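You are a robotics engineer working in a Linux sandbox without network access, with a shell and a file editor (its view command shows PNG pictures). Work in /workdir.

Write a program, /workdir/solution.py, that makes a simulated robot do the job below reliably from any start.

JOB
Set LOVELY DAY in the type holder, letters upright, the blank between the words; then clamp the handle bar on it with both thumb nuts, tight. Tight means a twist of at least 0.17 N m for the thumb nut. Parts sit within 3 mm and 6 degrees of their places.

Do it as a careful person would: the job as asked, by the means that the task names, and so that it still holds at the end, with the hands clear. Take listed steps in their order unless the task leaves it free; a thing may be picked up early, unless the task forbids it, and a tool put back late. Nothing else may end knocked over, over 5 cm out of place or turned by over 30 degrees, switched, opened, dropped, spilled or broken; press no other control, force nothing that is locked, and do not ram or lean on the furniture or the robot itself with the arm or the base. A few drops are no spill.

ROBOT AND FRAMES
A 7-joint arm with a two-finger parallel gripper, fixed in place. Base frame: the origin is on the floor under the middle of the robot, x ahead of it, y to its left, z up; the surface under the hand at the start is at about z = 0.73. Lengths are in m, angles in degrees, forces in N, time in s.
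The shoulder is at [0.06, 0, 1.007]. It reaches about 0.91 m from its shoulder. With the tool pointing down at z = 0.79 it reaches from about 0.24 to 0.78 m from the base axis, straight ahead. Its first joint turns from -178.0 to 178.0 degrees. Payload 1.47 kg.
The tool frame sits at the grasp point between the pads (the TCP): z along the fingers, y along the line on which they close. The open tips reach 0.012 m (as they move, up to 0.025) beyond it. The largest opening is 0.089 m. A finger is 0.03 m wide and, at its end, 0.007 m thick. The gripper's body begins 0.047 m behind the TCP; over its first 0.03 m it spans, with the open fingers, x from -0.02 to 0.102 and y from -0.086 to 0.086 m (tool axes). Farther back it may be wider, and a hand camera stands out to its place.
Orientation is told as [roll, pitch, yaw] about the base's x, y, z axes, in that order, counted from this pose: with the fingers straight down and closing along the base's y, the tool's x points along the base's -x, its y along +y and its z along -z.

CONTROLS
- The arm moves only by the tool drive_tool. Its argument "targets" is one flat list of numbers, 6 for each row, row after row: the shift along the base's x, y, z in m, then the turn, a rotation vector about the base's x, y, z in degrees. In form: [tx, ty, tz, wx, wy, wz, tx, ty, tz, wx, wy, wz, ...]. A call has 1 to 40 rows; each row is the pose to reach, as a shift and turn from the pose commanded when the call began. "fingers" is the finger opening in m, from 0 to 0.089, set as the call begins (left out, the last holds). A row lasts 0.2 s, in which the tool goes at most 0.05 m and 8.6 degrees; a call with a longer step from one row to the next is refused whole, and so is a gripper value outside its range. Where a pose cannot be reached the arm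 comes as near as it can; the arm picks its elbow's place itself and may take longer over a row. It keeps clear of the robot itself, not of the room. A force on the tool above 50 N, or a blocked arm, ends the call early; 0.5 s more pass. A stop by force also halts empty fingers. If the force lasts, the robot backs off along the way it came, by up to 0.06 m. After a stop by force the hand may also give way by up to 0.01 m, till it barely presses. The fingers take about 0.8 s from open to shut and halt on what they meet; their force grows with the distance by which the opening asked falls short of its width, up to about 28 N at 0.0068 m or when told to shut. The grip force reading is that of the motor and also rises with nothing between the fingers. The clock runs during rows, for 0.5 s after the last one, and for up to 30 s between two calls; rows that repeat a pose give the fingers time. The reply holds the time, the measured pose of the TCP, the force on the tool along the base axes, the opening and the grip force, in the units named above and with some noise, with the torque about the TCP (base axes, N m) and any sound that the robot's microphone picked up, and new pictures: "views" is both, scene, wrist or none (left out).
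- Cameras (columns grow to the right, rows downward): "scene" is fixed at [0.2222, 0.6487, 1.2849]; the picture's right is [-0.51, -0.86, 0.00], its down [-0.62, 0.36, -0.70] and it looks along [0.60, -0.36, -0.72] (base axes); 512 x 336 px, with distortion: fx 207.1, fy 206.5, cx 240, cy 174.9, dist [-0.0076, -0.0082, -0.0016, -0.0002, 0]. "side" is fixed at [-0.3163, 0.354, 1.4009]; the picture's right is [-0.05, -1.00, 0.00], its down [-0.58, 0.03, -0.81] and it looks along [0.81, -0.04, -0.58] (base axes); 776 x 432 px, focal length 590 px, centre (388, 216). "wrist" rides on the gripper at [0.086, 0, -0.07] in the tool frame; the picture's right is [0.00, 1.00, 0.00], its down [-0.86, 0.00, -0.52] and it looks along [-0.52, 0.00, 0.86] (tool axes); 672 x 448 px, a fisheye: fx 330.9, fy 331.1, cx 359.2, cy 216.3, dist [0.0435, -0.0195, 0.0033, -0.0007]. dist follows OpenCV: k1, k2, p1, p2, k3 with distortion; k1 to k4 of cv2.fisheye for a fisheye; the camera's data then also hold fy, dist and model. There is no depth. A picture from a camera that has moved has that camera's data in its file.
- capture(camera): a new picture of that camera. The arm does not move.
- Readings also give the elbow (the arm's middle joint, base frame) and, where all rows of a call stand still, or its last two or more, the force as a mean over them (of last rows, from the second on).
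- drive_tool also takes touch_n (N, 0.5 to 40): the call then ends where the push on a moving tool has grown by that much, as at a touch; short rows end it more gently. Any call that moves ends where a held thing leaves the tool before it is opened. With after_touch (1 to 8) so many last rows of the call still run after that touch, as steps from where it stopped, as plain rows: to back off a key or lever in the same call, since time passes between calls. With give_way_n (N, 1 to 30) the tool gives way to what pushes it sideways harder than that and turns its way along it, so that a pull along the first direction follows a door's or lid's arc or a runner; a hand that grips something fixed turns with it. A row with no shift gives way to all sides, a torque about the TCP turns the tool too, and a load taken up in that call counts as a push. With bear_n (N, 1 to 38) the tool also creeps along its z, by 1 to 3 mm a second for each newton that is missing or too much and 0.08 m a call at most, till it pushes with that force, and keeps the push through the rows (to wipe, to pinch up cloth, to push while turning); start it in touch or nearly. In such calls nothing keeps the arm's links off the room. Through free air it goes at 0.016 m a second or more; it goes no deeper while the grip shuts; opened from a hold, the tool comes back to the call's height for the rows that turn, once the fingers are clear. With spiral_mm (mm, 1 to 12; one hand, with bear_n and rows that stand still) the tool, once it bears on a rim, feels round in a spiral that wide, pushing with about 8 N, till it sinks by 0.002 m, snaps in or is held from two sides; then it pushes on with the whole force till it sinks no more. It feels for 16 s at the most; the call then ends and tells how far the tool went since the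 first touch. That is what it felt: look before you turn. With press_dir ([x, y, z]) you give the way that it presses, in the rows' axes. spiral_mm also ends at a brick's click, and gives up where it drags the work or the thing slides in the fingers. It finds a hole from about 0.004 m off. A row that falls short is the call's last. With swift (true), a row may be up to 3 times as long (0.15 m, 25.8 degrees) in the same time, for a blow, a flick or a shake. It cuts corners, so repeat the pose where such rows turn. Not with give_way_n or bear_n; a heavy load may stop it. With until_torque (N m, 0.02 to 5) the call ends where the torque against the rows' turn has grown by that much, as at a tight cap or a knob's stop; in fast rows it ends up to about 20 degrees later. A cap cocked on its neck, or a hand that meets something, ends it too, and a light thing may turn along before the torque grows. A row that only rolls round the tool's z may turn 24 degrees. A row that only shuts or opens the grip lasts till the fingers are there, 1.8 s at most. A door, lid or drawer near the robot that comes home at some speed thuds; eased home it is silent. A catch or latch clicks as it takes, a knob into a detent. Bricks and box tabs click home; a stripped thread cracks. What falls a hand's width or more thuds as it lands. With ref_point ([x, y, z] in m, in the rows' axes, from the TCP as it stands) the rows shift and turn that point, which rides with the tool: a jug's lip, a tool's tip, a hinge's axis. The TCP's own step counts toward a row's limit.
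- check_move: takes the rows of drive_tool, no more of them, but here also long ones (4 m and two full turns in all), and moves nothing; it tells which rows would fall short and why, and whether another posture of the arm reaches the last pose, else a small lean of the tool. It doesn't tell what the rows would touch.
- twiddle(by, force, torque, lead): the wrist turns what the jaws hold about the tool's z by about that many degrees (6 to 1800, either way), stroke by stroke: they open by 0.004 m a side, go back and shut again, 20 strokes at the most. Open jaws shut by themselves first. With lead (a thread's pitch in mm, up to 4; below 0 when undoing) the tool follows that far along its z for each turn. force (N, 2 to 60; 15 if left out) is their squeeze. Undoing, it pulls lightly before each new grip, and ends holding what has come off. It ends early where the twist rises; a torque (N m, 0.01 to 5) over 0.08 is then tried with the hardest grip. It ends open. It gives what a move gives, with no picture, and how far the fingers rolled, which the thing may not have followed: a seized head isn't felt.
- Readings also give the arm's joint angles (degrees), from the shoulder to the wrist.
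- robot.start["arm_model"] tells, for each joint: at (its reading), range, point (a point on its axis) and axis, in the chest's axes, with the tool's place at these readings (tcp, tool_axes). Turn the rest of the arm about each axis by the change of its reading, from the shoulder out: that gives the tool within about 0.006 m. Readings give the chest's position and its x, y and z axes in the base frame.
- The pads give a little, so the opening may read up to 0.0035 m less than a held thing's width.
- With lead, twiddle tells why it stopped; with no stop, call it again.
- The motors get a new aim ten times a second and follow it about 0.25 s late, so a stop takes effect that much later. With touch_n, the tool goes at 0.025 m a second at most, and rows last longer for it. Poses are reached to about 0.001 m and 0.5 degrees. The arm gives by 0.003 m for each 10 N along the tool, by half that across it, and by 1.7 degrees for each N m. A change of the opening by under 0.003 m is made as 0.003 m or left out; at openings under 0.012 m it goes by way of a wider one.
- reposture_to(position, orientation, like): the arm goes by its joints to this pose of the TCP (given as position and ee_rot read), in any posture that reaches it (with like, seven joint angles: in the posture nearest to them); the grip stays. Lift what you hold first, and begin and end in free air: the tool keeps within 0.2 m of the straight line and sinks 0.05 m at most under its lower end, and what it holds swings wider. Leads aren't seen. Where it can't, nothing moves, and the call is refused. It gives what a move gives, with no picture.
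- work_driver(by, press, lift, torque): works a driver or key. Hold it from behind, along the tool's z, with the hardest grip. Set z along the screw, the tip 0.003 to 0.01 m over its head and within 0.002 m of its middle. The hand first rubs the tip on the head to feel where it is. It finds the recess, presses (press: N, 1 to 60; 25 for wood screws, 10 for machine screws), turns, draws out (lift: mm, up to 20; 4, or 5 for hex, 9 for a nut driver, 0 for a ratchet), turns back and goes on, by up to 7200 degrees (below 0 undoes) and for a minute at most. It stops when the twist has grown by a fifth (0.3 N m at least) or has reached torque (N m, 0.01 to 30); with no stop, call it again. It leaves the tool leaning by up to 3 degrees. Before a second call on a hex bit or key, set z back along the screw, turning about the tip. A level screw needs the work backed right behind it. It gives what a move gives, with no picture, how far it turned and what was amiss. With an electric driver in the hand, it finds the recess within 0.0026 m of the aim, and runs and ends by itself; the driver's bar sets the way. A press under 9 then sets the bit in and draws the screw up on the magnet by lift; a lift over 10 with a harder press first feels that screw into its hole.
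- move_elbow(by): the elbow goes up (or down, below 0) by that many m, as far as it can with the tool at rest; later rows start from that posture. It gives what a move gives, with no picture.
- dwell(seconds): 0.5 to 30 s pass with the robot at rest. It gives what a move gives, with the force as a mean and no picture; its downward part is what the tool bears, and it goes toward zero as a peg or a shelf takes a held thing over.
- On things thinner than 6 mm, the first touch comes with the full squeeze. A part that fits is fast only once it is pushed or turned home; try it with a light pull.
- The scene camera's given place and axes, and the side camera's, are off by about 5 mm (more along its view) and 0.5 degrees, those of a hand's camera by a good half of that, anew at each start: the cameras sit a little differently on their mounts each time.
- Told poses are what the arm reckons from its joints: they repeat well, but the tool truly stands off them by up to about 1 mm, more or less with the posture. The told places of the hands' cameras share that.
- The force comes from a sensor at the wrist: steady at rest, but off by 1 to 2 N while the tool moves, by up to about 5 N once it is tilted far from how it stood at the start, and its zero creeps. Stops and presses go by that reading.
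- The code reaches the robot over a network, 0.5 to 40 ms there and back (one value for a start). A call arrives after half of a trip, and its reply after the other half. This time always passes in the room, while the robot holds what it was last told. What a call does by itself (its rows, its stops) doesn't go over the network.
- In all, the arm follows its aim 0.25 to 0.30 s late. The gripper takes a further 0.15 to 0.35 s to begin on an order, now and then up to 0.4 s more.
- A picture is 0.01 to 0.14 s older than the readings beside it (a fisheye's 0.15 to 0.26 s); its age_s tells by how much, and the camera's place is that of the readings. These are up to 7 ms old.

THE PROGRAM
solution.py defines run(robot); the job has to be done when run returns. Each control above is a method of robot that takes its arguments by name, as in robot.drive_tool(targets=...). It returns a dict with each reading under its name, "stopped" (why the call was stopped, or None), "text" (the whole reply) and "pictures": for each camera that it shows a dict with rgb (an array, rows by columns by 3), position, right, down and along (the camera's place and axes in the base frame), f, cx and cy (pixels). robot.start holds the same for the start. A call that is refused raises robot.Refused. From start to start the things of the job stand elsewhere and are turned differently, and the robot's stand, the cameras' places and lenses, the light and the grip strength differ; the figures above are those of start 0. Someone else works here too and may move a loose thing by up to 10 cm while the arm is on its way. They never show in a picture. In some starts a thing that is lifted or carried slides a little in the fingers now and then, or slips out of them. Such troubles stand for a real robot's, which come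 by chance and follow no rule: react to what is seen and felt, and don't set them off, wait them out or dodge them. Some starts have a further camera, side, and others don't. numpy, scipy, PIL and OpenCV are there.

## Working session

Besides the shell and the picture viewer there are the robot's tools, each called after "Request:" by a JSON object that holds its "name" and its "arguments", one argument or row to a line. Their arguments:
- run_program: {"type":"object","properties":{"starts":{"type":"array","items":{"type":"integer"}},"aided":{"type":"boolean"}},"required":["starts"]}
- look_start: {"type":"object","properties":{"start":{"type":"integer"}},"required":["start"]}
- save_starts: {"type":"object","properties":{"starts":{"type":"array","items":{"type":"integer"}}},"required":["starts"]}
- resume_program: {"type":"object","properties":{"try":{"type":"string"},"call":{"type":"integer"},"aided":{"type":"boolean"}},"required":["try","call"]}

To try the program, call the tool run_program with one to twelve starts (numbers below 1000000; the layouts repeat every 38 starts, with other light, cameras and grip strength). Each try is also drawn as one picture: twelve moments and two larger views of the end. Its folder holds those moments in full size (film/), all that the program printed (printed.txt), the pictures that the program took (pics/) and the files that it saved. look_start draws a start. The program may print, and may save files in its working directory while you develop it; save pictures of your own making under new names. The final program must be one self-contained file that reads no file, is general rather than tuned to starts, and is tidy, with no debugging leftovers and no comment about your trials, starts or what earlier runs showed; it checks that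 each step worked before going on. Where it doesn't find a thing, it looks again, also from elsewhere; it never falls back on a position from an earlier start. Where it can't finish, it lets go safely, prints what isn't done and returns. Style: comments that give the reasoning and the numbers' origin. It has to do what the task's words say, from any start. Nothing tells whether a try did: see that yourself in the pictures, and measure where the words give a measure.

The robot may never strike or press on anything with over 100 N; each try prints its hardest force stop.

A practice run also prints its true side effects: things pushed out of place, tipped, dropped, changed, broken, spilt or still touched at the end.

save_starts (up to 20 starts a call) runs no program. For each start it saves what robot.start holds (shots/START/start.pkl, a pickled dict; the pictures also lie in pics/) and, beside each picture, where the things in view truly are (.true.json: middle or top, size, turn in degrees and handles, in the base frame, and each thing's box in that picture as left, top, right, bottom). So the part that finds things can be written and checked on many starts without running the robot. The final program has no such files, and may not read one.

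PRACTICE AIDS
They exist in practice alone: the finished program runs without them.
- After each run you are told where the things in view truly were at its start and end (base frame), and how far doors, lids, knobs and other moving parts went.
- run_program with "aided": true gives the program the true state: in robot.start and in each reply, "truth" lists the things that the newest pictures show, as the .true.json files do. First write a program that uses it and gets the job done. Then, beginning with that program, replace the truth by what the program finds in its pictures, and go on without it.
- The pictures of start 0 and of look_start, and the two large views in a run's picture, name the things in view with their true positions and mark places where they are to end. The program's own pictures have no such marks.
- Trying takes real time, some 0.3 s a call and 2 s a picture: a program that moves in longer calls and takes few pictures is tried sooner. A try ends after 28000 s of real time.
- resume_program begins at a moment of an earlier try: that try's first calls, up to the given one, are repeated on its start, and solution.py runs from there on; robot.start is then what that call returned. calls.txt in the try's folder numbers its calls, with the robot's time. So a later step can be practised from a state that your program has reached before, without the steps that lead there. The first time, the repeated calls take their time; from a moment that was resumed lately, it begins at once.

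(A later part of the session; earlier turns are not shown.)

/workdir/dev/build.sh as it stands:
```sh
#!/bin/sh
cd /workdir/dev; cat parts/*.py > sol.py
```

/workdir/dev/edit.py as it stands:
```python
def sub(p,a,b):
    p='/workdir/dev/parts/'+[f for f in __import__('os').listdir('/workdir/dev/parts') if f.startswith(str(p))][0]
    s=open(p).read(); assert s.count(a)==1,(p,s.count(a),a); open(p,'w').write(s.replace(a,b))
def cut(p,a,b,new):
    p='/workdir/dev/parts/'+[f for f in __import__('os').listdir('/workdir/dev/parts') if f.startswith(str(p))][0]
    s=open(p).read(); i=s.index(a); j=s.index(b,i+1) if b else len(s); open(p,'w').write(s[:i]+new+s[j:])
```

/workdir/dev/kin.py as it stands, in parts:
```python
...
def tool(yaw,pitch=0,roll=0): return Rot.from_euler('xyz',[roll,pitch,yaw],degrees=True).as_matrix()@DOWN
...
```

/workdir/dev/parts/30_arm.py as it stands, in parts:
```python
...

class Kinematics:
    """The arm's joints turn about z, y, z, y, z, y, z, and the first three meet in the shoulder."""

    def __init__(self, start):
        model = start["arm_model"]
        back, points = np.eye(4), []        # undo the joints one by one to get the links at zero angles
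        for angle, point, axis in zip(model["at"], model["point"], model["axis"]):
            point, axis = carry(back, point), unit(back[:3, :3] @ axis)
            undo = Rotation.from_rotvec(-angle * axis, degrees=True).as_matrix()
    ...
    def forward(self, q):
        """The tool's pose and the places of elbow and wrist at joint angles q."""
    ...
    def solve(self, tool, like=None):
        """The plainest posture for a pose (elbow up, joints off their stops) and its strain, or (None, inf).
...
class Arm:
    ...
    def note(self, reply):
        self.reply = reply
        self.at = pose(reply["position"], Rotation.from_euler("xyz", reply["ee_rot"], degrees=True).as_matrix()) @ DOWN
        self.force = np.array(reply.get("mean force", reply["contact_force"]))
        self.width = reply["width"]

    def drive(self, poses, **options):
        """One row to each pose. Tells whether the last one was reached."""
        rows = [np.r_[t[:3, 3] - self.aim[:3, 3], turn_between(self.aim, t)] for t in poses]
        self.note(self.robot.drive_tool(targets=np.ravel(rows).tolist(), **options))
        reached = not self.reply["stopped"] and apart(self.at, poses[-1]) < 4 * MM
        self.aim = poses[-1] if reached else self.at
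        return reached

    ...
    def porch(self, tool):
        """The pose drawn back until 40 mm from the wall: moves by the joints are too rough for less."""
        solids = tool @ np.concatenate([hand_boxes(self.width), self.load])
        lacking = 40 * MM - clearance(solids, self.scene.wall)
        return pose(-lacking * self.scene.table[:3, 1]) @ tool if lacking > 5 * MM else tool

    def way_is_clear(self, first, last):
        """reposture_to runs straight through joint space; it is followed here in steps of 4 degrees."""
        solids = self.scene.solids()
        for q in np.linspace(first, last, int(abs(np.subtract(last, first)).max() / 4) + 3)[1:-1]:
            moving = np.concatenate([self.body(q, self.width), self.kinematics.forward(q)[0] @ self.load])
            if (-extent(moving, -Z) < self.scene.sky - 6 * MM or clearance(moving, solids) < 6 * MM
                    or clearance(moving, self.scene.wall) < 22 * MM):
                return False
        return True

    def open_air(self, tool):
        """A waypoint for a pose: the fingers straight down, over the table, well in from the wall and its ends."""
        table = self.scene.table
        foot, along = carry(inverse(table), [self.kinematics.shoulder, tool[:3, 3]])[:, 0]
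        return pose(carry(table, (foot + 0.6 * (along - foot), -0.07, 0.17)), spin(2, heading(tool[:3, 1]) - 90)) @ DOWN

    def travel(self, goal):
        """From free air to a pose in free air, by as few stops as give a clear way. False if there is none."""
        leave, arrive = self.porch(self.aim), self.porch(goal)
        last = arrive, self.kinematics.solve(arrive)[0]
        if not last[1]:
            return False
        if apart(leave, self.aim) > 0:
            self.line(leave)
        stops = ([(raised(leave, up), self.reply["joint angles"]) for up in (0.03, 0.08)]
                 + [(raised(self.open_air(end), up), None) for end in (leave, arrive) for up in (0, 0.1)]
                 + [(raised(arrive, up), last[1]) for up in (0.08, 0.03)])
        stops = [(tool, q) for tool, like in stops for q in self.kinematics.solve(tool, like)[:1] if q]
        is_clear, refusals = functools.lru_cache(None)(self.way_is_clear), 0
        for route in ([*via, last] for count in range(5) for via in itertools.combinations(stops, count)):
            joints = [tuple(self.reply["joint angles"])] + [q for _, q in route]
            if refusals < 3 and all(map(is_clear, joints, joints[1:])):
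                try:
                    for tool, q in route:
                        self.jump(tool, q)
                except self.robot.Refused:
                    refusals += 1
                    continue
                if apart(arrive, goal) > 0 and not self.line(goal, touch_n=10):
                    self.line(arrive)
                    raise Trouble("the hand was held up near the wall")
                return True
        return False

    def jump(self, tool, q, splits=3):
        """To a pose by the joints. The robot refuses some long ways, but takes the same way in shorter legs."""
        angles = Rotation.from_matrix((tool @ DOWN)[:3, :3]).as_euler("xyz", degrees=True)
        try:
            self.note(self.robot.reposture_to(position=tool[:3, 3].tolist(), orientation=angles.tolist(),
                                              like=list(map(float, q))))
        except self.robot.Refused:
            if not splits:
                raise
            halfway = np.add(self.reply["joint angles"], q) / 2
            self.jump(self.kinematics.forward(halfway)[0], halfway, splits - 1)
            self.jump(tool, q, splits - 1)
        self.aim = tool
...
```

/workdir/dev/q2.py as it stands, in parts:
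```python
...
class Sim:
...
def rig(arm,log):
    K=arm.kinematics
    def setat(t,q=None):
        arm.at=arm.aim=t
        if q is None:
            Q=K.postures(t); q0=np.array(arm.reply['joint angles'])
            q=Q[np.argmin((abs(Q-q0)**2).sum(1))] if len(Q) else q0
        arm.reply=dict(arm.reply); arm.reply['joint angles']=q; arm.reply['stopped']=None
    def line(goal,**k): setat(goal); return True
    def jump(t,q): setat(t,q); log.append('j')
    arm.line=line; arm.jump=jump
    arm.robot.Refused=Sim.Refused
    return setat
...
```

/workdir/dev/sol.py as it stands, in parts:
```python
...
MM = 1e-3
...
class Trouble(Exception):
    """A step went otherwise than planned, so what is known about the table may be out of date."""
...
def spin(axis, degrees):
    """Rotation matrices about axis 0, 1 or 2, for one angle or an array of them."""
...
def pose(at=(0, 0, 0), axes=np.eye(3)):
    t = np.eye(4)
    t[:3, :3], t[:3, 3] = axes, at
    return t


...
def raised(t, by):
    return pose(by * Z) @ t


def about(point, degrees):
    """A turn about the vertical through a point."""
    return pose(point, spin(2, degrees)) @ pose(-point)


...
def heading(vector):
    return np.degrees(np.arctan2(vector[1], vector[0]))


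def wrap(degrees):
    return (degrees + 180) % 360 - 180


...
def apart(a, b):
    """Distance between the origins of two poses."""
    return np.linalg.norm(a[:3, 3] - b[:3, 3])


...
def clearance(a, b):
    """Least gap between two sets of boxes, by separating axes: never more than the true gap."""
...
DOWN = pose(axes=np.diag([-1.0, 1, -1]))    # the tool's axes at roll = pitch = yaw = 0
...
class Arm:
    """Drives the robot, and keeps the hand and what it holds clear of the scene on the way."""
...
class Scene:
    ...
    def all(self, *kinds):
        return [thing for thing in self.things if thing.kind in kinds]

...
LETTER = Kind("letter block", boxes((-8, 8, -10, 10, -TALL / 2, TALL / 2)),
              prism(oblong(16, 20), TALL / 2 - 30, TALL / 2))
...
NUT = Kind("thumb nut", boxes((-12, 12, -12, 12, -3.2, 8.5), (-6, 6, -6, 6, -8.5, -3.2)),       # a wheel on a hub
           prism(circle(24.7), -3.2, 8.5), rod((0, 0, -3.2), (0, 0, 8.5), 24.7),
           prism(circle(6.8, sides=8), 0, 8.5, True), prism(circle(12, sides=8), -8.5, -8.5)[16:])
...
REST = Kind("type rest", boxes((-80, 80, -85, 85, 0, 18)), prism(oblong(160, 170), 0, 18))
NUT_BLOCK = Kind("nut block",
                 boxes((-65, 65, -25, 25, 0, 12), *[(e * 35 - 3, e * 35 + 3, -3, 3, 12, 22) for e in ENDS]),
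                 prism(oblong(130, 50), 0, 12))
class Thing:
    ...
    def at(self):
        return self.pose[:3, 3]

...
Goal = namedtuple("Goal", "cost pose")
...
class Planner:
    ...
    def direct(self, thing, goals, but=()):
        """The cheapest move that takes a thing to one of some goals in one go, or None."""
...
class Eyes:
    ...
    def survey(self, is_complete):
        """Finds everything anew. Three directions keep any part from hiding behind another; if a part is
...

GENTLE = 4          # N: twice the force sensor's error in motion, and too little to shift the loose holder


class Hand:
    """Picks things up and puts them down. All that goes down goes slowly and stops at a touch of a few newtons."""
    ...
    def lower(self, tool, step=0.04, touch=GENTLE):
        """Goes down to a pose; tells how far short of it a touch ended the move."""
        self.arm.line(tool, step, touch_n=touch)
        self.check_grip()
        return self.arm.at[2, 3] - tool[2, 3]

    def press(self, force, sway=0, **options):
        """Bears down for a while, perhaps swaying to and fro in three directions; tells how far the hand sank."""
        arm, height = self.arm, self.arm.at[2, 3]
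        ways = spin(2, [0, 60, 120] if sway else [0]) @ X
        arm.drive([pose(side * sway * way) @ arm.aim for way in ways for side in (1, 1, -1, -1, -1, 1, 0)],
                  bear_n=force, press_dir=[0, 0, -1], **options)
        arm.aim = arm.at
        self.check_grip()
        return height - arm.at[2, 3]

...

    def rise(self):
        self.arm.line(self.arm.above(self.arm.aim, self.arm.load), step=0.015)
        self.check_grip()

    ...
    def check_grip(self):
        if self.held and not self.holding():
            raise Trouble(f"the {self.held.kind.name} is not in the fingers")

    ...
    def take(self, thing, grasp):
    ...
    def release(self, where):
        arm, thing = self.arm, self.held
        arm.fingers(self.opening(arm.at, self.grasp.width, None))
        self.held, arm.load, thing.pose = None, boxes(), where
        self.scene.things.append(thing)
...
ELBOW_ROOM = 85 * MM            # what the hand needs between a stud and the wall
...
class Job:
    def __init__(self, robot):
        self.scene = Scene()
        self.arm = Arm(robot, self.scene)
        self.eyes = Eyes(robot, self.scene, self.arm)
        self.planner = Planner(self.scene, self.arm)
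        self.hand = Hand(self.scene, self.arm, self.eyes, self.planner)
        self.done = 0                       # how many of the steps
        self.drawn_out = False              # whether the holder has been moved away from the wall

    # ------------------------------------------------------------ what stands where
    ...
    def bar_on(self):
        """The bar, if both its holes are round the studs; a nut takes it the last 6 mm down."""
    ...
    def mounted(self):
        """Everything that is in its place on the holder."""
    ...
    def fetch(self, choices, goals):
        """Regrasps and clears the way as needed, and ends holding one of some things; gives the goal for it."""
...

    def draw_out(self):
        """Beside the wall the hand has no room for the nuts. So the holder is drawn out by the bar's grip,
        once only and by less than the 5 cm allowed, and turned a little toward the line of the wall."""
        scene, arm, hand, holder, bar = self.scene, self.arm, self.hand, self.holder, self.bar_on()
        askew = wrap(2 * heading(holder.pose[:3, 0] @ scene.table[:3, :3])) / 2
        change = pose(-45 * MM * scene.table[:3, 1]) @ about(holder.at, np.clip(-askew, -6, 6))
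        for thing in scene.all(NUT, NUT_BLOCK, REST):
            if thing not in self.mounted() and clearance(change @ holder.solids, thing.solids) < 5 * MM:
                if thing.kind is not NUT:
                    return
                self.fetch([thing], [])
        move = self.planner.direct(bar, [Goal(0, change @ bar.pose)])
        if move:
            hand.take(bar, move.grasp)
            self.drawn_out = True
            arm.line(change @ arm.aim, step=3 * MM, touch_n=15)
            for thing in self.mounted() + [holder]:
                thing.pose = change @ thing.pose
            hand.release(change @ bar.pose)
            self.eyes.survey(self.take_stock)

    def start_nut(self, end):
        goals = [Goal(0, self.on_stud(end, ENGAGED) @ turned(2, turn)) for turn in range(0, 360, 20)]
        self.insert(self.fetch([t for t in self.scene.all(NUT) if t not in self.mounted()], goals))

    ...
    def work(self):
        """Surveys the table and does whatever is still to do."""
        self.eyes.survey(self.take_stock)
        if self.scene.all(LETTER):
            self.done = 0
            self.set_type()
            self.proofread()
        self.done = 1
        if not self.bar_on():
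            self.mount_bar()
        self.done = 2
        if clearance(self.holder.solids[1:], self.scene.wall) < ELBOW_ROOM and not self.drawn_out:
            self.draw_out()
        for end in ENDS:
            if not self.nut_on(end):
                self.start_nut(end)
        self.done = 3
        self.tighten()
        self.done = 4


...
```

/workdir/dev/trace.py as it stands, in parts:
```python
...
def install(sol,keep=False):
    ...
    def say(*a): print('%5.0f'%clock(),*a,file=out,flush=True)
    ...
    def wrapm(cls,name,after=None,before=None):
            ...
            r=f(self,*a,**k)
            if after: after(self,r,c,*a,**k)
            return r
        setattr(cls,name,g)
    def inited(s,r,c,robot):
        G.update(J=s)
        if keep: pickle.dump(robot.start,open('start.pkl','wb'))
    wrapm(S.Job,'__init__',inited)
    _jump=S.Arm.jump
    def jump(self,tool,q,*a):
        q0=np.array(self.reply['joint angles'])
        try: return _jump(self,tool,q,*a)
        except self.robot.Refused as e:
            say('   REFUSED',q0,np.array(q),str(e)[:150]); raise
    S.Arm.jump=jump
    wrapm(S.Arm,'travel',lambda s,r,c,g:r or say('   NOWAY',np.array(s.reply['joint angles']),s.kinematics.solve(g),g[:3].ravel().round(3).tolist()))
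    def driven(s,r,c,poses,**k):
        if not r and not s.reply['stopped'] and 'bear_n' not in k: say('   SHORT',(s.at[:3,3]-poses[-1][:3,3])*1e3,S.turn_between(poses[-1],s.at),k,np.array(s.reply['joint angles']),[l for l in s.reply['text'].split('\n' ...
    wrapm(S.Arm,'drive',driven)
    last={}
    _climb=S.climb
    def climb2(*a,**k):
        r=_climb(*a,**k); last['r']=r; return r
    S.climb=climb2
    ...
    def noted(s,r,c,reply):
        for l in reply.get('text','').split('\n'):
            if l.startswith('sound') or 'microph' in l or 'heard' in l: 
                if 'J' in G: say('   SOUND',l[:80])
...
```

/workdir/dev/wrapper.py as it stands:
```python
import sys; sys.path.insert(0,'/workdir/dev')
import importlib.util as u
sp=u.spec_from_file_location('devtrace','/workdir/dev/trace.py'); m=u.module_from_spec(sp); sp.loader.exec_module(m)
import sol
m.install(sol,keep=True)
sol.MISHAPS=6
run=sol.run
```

```bash
cd /workdir/dev; export OMP_NUM_THREADS=1 OPENBLAS_NUM_THREADS=1; python - <<'E'
from edit import *
cut(30,"    def travel(self, goal):",None,'''    def travel(self, goal):
        """From free air to a pose in free air, by as few stops as give a clear way. False if there is none."""
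        leave, arrive = self.porch(self.aim), self.porch(goal)
        last = self.kinematics.solve(arrive)[0]
        if not last:
            return False
        if apart(leave, self.aim) > 0:
            self.line(leave)
        stops = ([(raised(leave, up), self.reply["joint angles"]) for up in (0.03, 0.08)]
                 + [(raised(self.open_air(end), up), None) for end in (leave, arrive) for up in (0, 0.1)]
                 + [(raised(arrive, up), last) for up in (0.08, 0.03)])
        stops = list(filter(None, (self.kinematics.solve(tool, like)[0] for tool, like in stops)))
        is_clear, refusals = functools.lru_cache(None)(self.way_is_clear), 0
        for route in ([*via, last] for count in range(5) for via in itertools.combinations(stops, count)):
            if refusals < 3 and all(map(is_clear, [tuple(self.reply["joint angles"]), *route], route)):
                try:
                    for q in route:
                        self.swing(q)
                except self.robot.Refused:
                    refusals += 1
                    continue
                if apart(arrive, goal) > 0 and not self.line(goal, touch_n=10):
                    self.line(arrive)
                    raise Trouble("the hand was held up near the wall")
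                return True
        return False

    def swing(self, last):
        """Straight through joint space, in legs of at most 45 degrees.

        On a longer leg the robot may choose a way of its own, which has not been checked against the wall.
        """
        for q in steps_between(self.reply["joint angles"], last, 45):
            self.aim, tool = self.at, self.kinematics.forward(q)[0]
            angles = Rotation.from_matrix((tool @ DOWN)[:3, :3]).as_euler("xyz", degrees=True)
            self.note(self.robot.reposture_to(position=tool[:3, 3].tolist(), orientation=angles.tolist(),
                                              like=q.tolist()))
            if self.reply["stopped"] or apart(self.at, tool) > 10 * MM:
                self.aim = self.at
                raise Trouble((self.reply["stopped"] or "the arm was held up on its way").split(";")[0])
            self.aim = tool


''')
sub(30,"            self.aim, tool = self.at, self.kinematics.forward(q)[0]\n","            tool = self.kinematics.forward(q)[0]\n")
sub(30,'''        """reposture_to runs straight through joint space; it is followed here in steps of 4 degrees."""
        solids = self.scene.solids()
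        for q in np.linspace(first, last, int(abs(np.subtract(last, first)).max() / 4) + 3)[1:-1]:
''','''        """Follows the straight way through joint space in steps of 4 degrees."""
        solids = self.scene.solids()
        for q in steps_between(first, last, 4)[:-1]:
''')
sub(30,'''class Kinematics:''','''def steps_between(first, last, most):
    """Even steps from some joint angles to others, in which no joint turns by more than so many degrees."""
    return np.linspace(first, last, int(abs(np.subtract(last, first)).max() / most) + 2)[1:]


class Kinematics:''')
cut(70,"    def press(self, force","    def rise(self):",'''    def press(self, force, sway=0):
        """Bears down for a while, perhaps swaying to and fro in three directions; tells how far the hand sank."""
        arm, aim, height = self.arm, self.arm.aim, self.arm.at[2, 3]
        ways = spin(2, [0, 60, 120] if sway else [0]) @ X
        arm.drive([pose(side * sway * way) @ aim for way in ways for side in (1, 1, -1, -1, -1, 1, 0)],
                  bear_n=force, press_dir=[0, 0, -1])
        arm.aim = raised(aim, arm.at[2, 3] - aim[2, 3] - 0.5 * MM * force)     # measured: the command leads by that
        self.check_grip()
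        return height - arm.at[2, 3]

    def ease_in(self, tool, up):
        """Lowers a block into its pocket, which leaves it 0.6 mm of play, to a height over the tool's pose at home.

        A block that only rubs goes on under a steady push. One that bears on the rim, 15 to 21 mm short,
        is lifted off and tried a little aside.
        """
        def short():
            return self.arm.at[2, 3] - tool[2, 3]

        for aside in ASIDE:
            self.lower(raised(aside @ tool, 24 * MM))
            if self.lower(raised(aside @ tool, up - MM)) < 3 * MM:
                return
            while short() > up + 2 * MM and self.press(8) > MM:
                pass
            self.arm.line(raised(self.arm.at, MM))
            if short() < 14.5 * MM:
                return
            if short() > 24 * MM:
                break
            self.arm.line(raised(self.arm.at, 24 * MM - short()))
        raise Trouble(f"the {self.held.kind.name} does not go into its pocket")

    def slip_over(self, tool, drop, swing):
        """Lowers the bar or a nut over the studs, which leave it 1 mm of play; there it sinks deeper by a drop.

        Where it lands on a stud's tip, it is lifted off and tried a little aside, and turned by up to a swing.
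        The bar can also catch 6 mm short of home; swaying frees it.
        """
        highest = drop
        for k, aside in enumerate(ASIDE):
            aside = aside @ about(tool[:3, 3], swing * np.sin(2 * k))
            self.lower(raised(aside @ tool, highest + 4 * MM))
            short = self.lower(raised(aside @ tool, -MM), step=2 * MM, touch=3) - MM
            highest = max(highest, short)
            if short < highest - 0.6 * drop:
                for sway in (1.5 * MM, 1.5 * MM, 2.5 * MM):
                    short -= self.press(5, sway) if short > 1.5 * MM else 0
                if short < 7.5 * MM:
                    return
            if highest > drop + 8 * MM:
                break
            self.arm.line(raised(self.arm.at, highest + 4 * MM - short))
        raise Trouble(f"the {self.held.kind.name} does not go over the stud")

''')
sub(70,'''too little to shift the loose holder
''','''too little to shift the loose holder
# Shifts with which to feel for a hole: like a sunflower's seeds they fill a disc of 3 mm evenly, from the middle out.
ASIDE = [pose(0.6 * MM * np.sqrt(k) * spin(2, 137.5 * k) @ X) for k in range(25)]
''')
cut(80,"    def draw_out(self):","    def start_nut(self, end):",'''    def draw_out(self):
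        """Beside the wall the hand has no room for the nuts. So the holder is drawn out by the bar's grip,
        to less than the 5 cm allowed from where it first stood, and turned a little toward the line of the wall."""
        scene, arm, hand, holder, bar = self.scene, self.arm, self.hand, self.holder, self.bar_on()
        askew = wrap(2 * heading(holder.pose[:3, 0] @ scene.table[:3, :3])) / 2
        shift = self.holder_came_from - 45 * MM * scene.table[:3, 1] - holder.at
        change = pose(shift) @ about(holder.at, np.clip(-askew, -6, 6))
        in_the_way = [t for t in scene.all(NUT, NUT_BLOCK, REST)
                      if t not in self.mounted() and clearance(change @ holder.solids, t.solids) < 5 * MM]
        if np.linalg.norm(shift) < 8 * MM or any(thing.kind is not NUT for thing in in_the_way):
            return
        for nut in in_the_way:
            self.fetch([nut], [])
        move = self.planner.direct(bar, [Goal(0, change @ bar.pose)])
        if move:
            hand.take(bar, move.grasp)
            arm.line(change @ arm.aim, step=3 * MM, touch_n=15)
            for thing in self.mounted() + [holder]:
                thing.pose = change @ thing.pose
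            hand.release(change @ bar.pose)
            self.eyes.survey(self.take_stock)

''')
sub(80," < ELBOW_ROOM and not self.drawn_out:"," < ELBOW_ROOM:")
sub(80,"""        self.drawn_out = False              # whether the holder has been moved away from the wall
""","""        self.holder_came_from = None
""")
sub(80,"""        if self.scene.all(LETTER):
            self.done = 0
""","""        if self.holder_came_from is None:
            self.holder_came_from = self.holder.at.copy()
        if self.scene.all(LETTER):
            self.done = 0
""")
s=open('trace.py').read()
i=s.index("    _jump=S.Arm.jump"); j=s.index("    wrapm(S.Arm,'travel'")
s=s[:i]+'''    _jump=S.Arm.swing
    def jump(self,q):
        q0=np.array(self.reply['joint angles'])
        try: return _jump(self,q)
        except self.robot.Refused as e:
            say('   REFUSED',q0,np.array(self.reply['joint angles']),np.array(q),str(e)[:150]); raise
    S.Arm.swing=jump
'''+s[j:]
s=s.replace("if l.startswith('sound') or","if l.startswith('sound') or 'leant' in l or")
open('trace.py','w').write(s)
s=open('q2.py').read().replace("def jump(t,q): setat(t,q)","def jump(q): setat(K.forward(q)[0],q)").replace("arm.jump=","arm.swing="); open('q2.py','w').write(s)
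E
sed -i 's/sol.MISHAPS=6/sol.MISHAPS=12/' wrapper.py; sh build.sh; cp wrapper.py ../solution.py; python q2.py 38 | cut -c1-100 | column -c 200
```

```text
bash: column: command not found
```

```bash
cd /workdir/dev; export OMP_NUM_THREADS=1 OPENBLAS_NUM_THREADS=1; grep -c "def swing\|ASIDE\|holder_came_from" sol.py; cat ../solution.py; python q2.py 38 2>&1 | cut -c1-70 | paste - - 
```

```text
8
import sys; sys.path.insert(0,'/workdir/dev')
import importlib.util as u
sp=u.spec_from_file_location('devtrace','/workdir/dev/trace.py'); m=u.module_from_spec(sp); sp.loader.exec_module(m)
import sol
m.install(sol,keep=True)
sol.MISHAPS=12
run=sol.run
(0, 0) 6s  0/0 j1 36/54 j2	(1, 1) 3s  36/54 j3
(2, 2) 5s  0/0 j1 36/54 j2	(3, 3) 5s  45/45 j2
(4, 4) 6s  12/12 j1 36/54 j1	(5, 5) 2s  36/54 j3
(6, 6) 6s  0/0 j1 36/54 j2	(7, 7) 2s  36/54 j2
(8, 8) 5s  0/0 j1 36/54 j2	(9, 9) 10s  0/0 j1 36/54 j3
(10, 10) 2s  36/54 j1	(11, 11) 4s  0/0 j1 36/54 j3
(12, 12) 1s  36/54 j2	(13, 13) 2s  36/54 j2
(14, 14) 1s  45/45 j2	(15, 15) 6s  0/0 j1 36/54 j2
(16, 16) 3s  45/45 j2	(17, 17) 2s  36/54 j3
(18, 18) 2s  36/54 j2	(19, 19) 5s  0/0 j1 36/54 j2
(20, 20) 5s  0/0 j1 36/54 j2	(21, 21) 7s  0/0 j1 36/54 j2
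(22, 22) 4s  0/0 j1 36/54 j3	(23, 23) 2s  36/54 j3
(24, 24) 1s  36/54 j2	(25, 25) 4s  0/0 j1 36/54 j2
(26, 26) 5s  0/0 j1 45/45 j2	(27, 27) 2s  36/54 j2
(28, 28) 2s  45/45 j1	(29, 29) 2s  36/54 j3
(30, 30) 5s  0/0 j1 36/54 j2	(31, 31) 5s  0/0 j1 36/54 j2
(32, 32) 2s  36/54 j2	(33, 33) 3s  36/54 j2
(34, 34) 2s  36/54 j2	(35, 35) 2s  36/54 j2
(36, 36) 6s  12/12 j2 36/54 j2	(37, 37) 3s  36/54 j2
```

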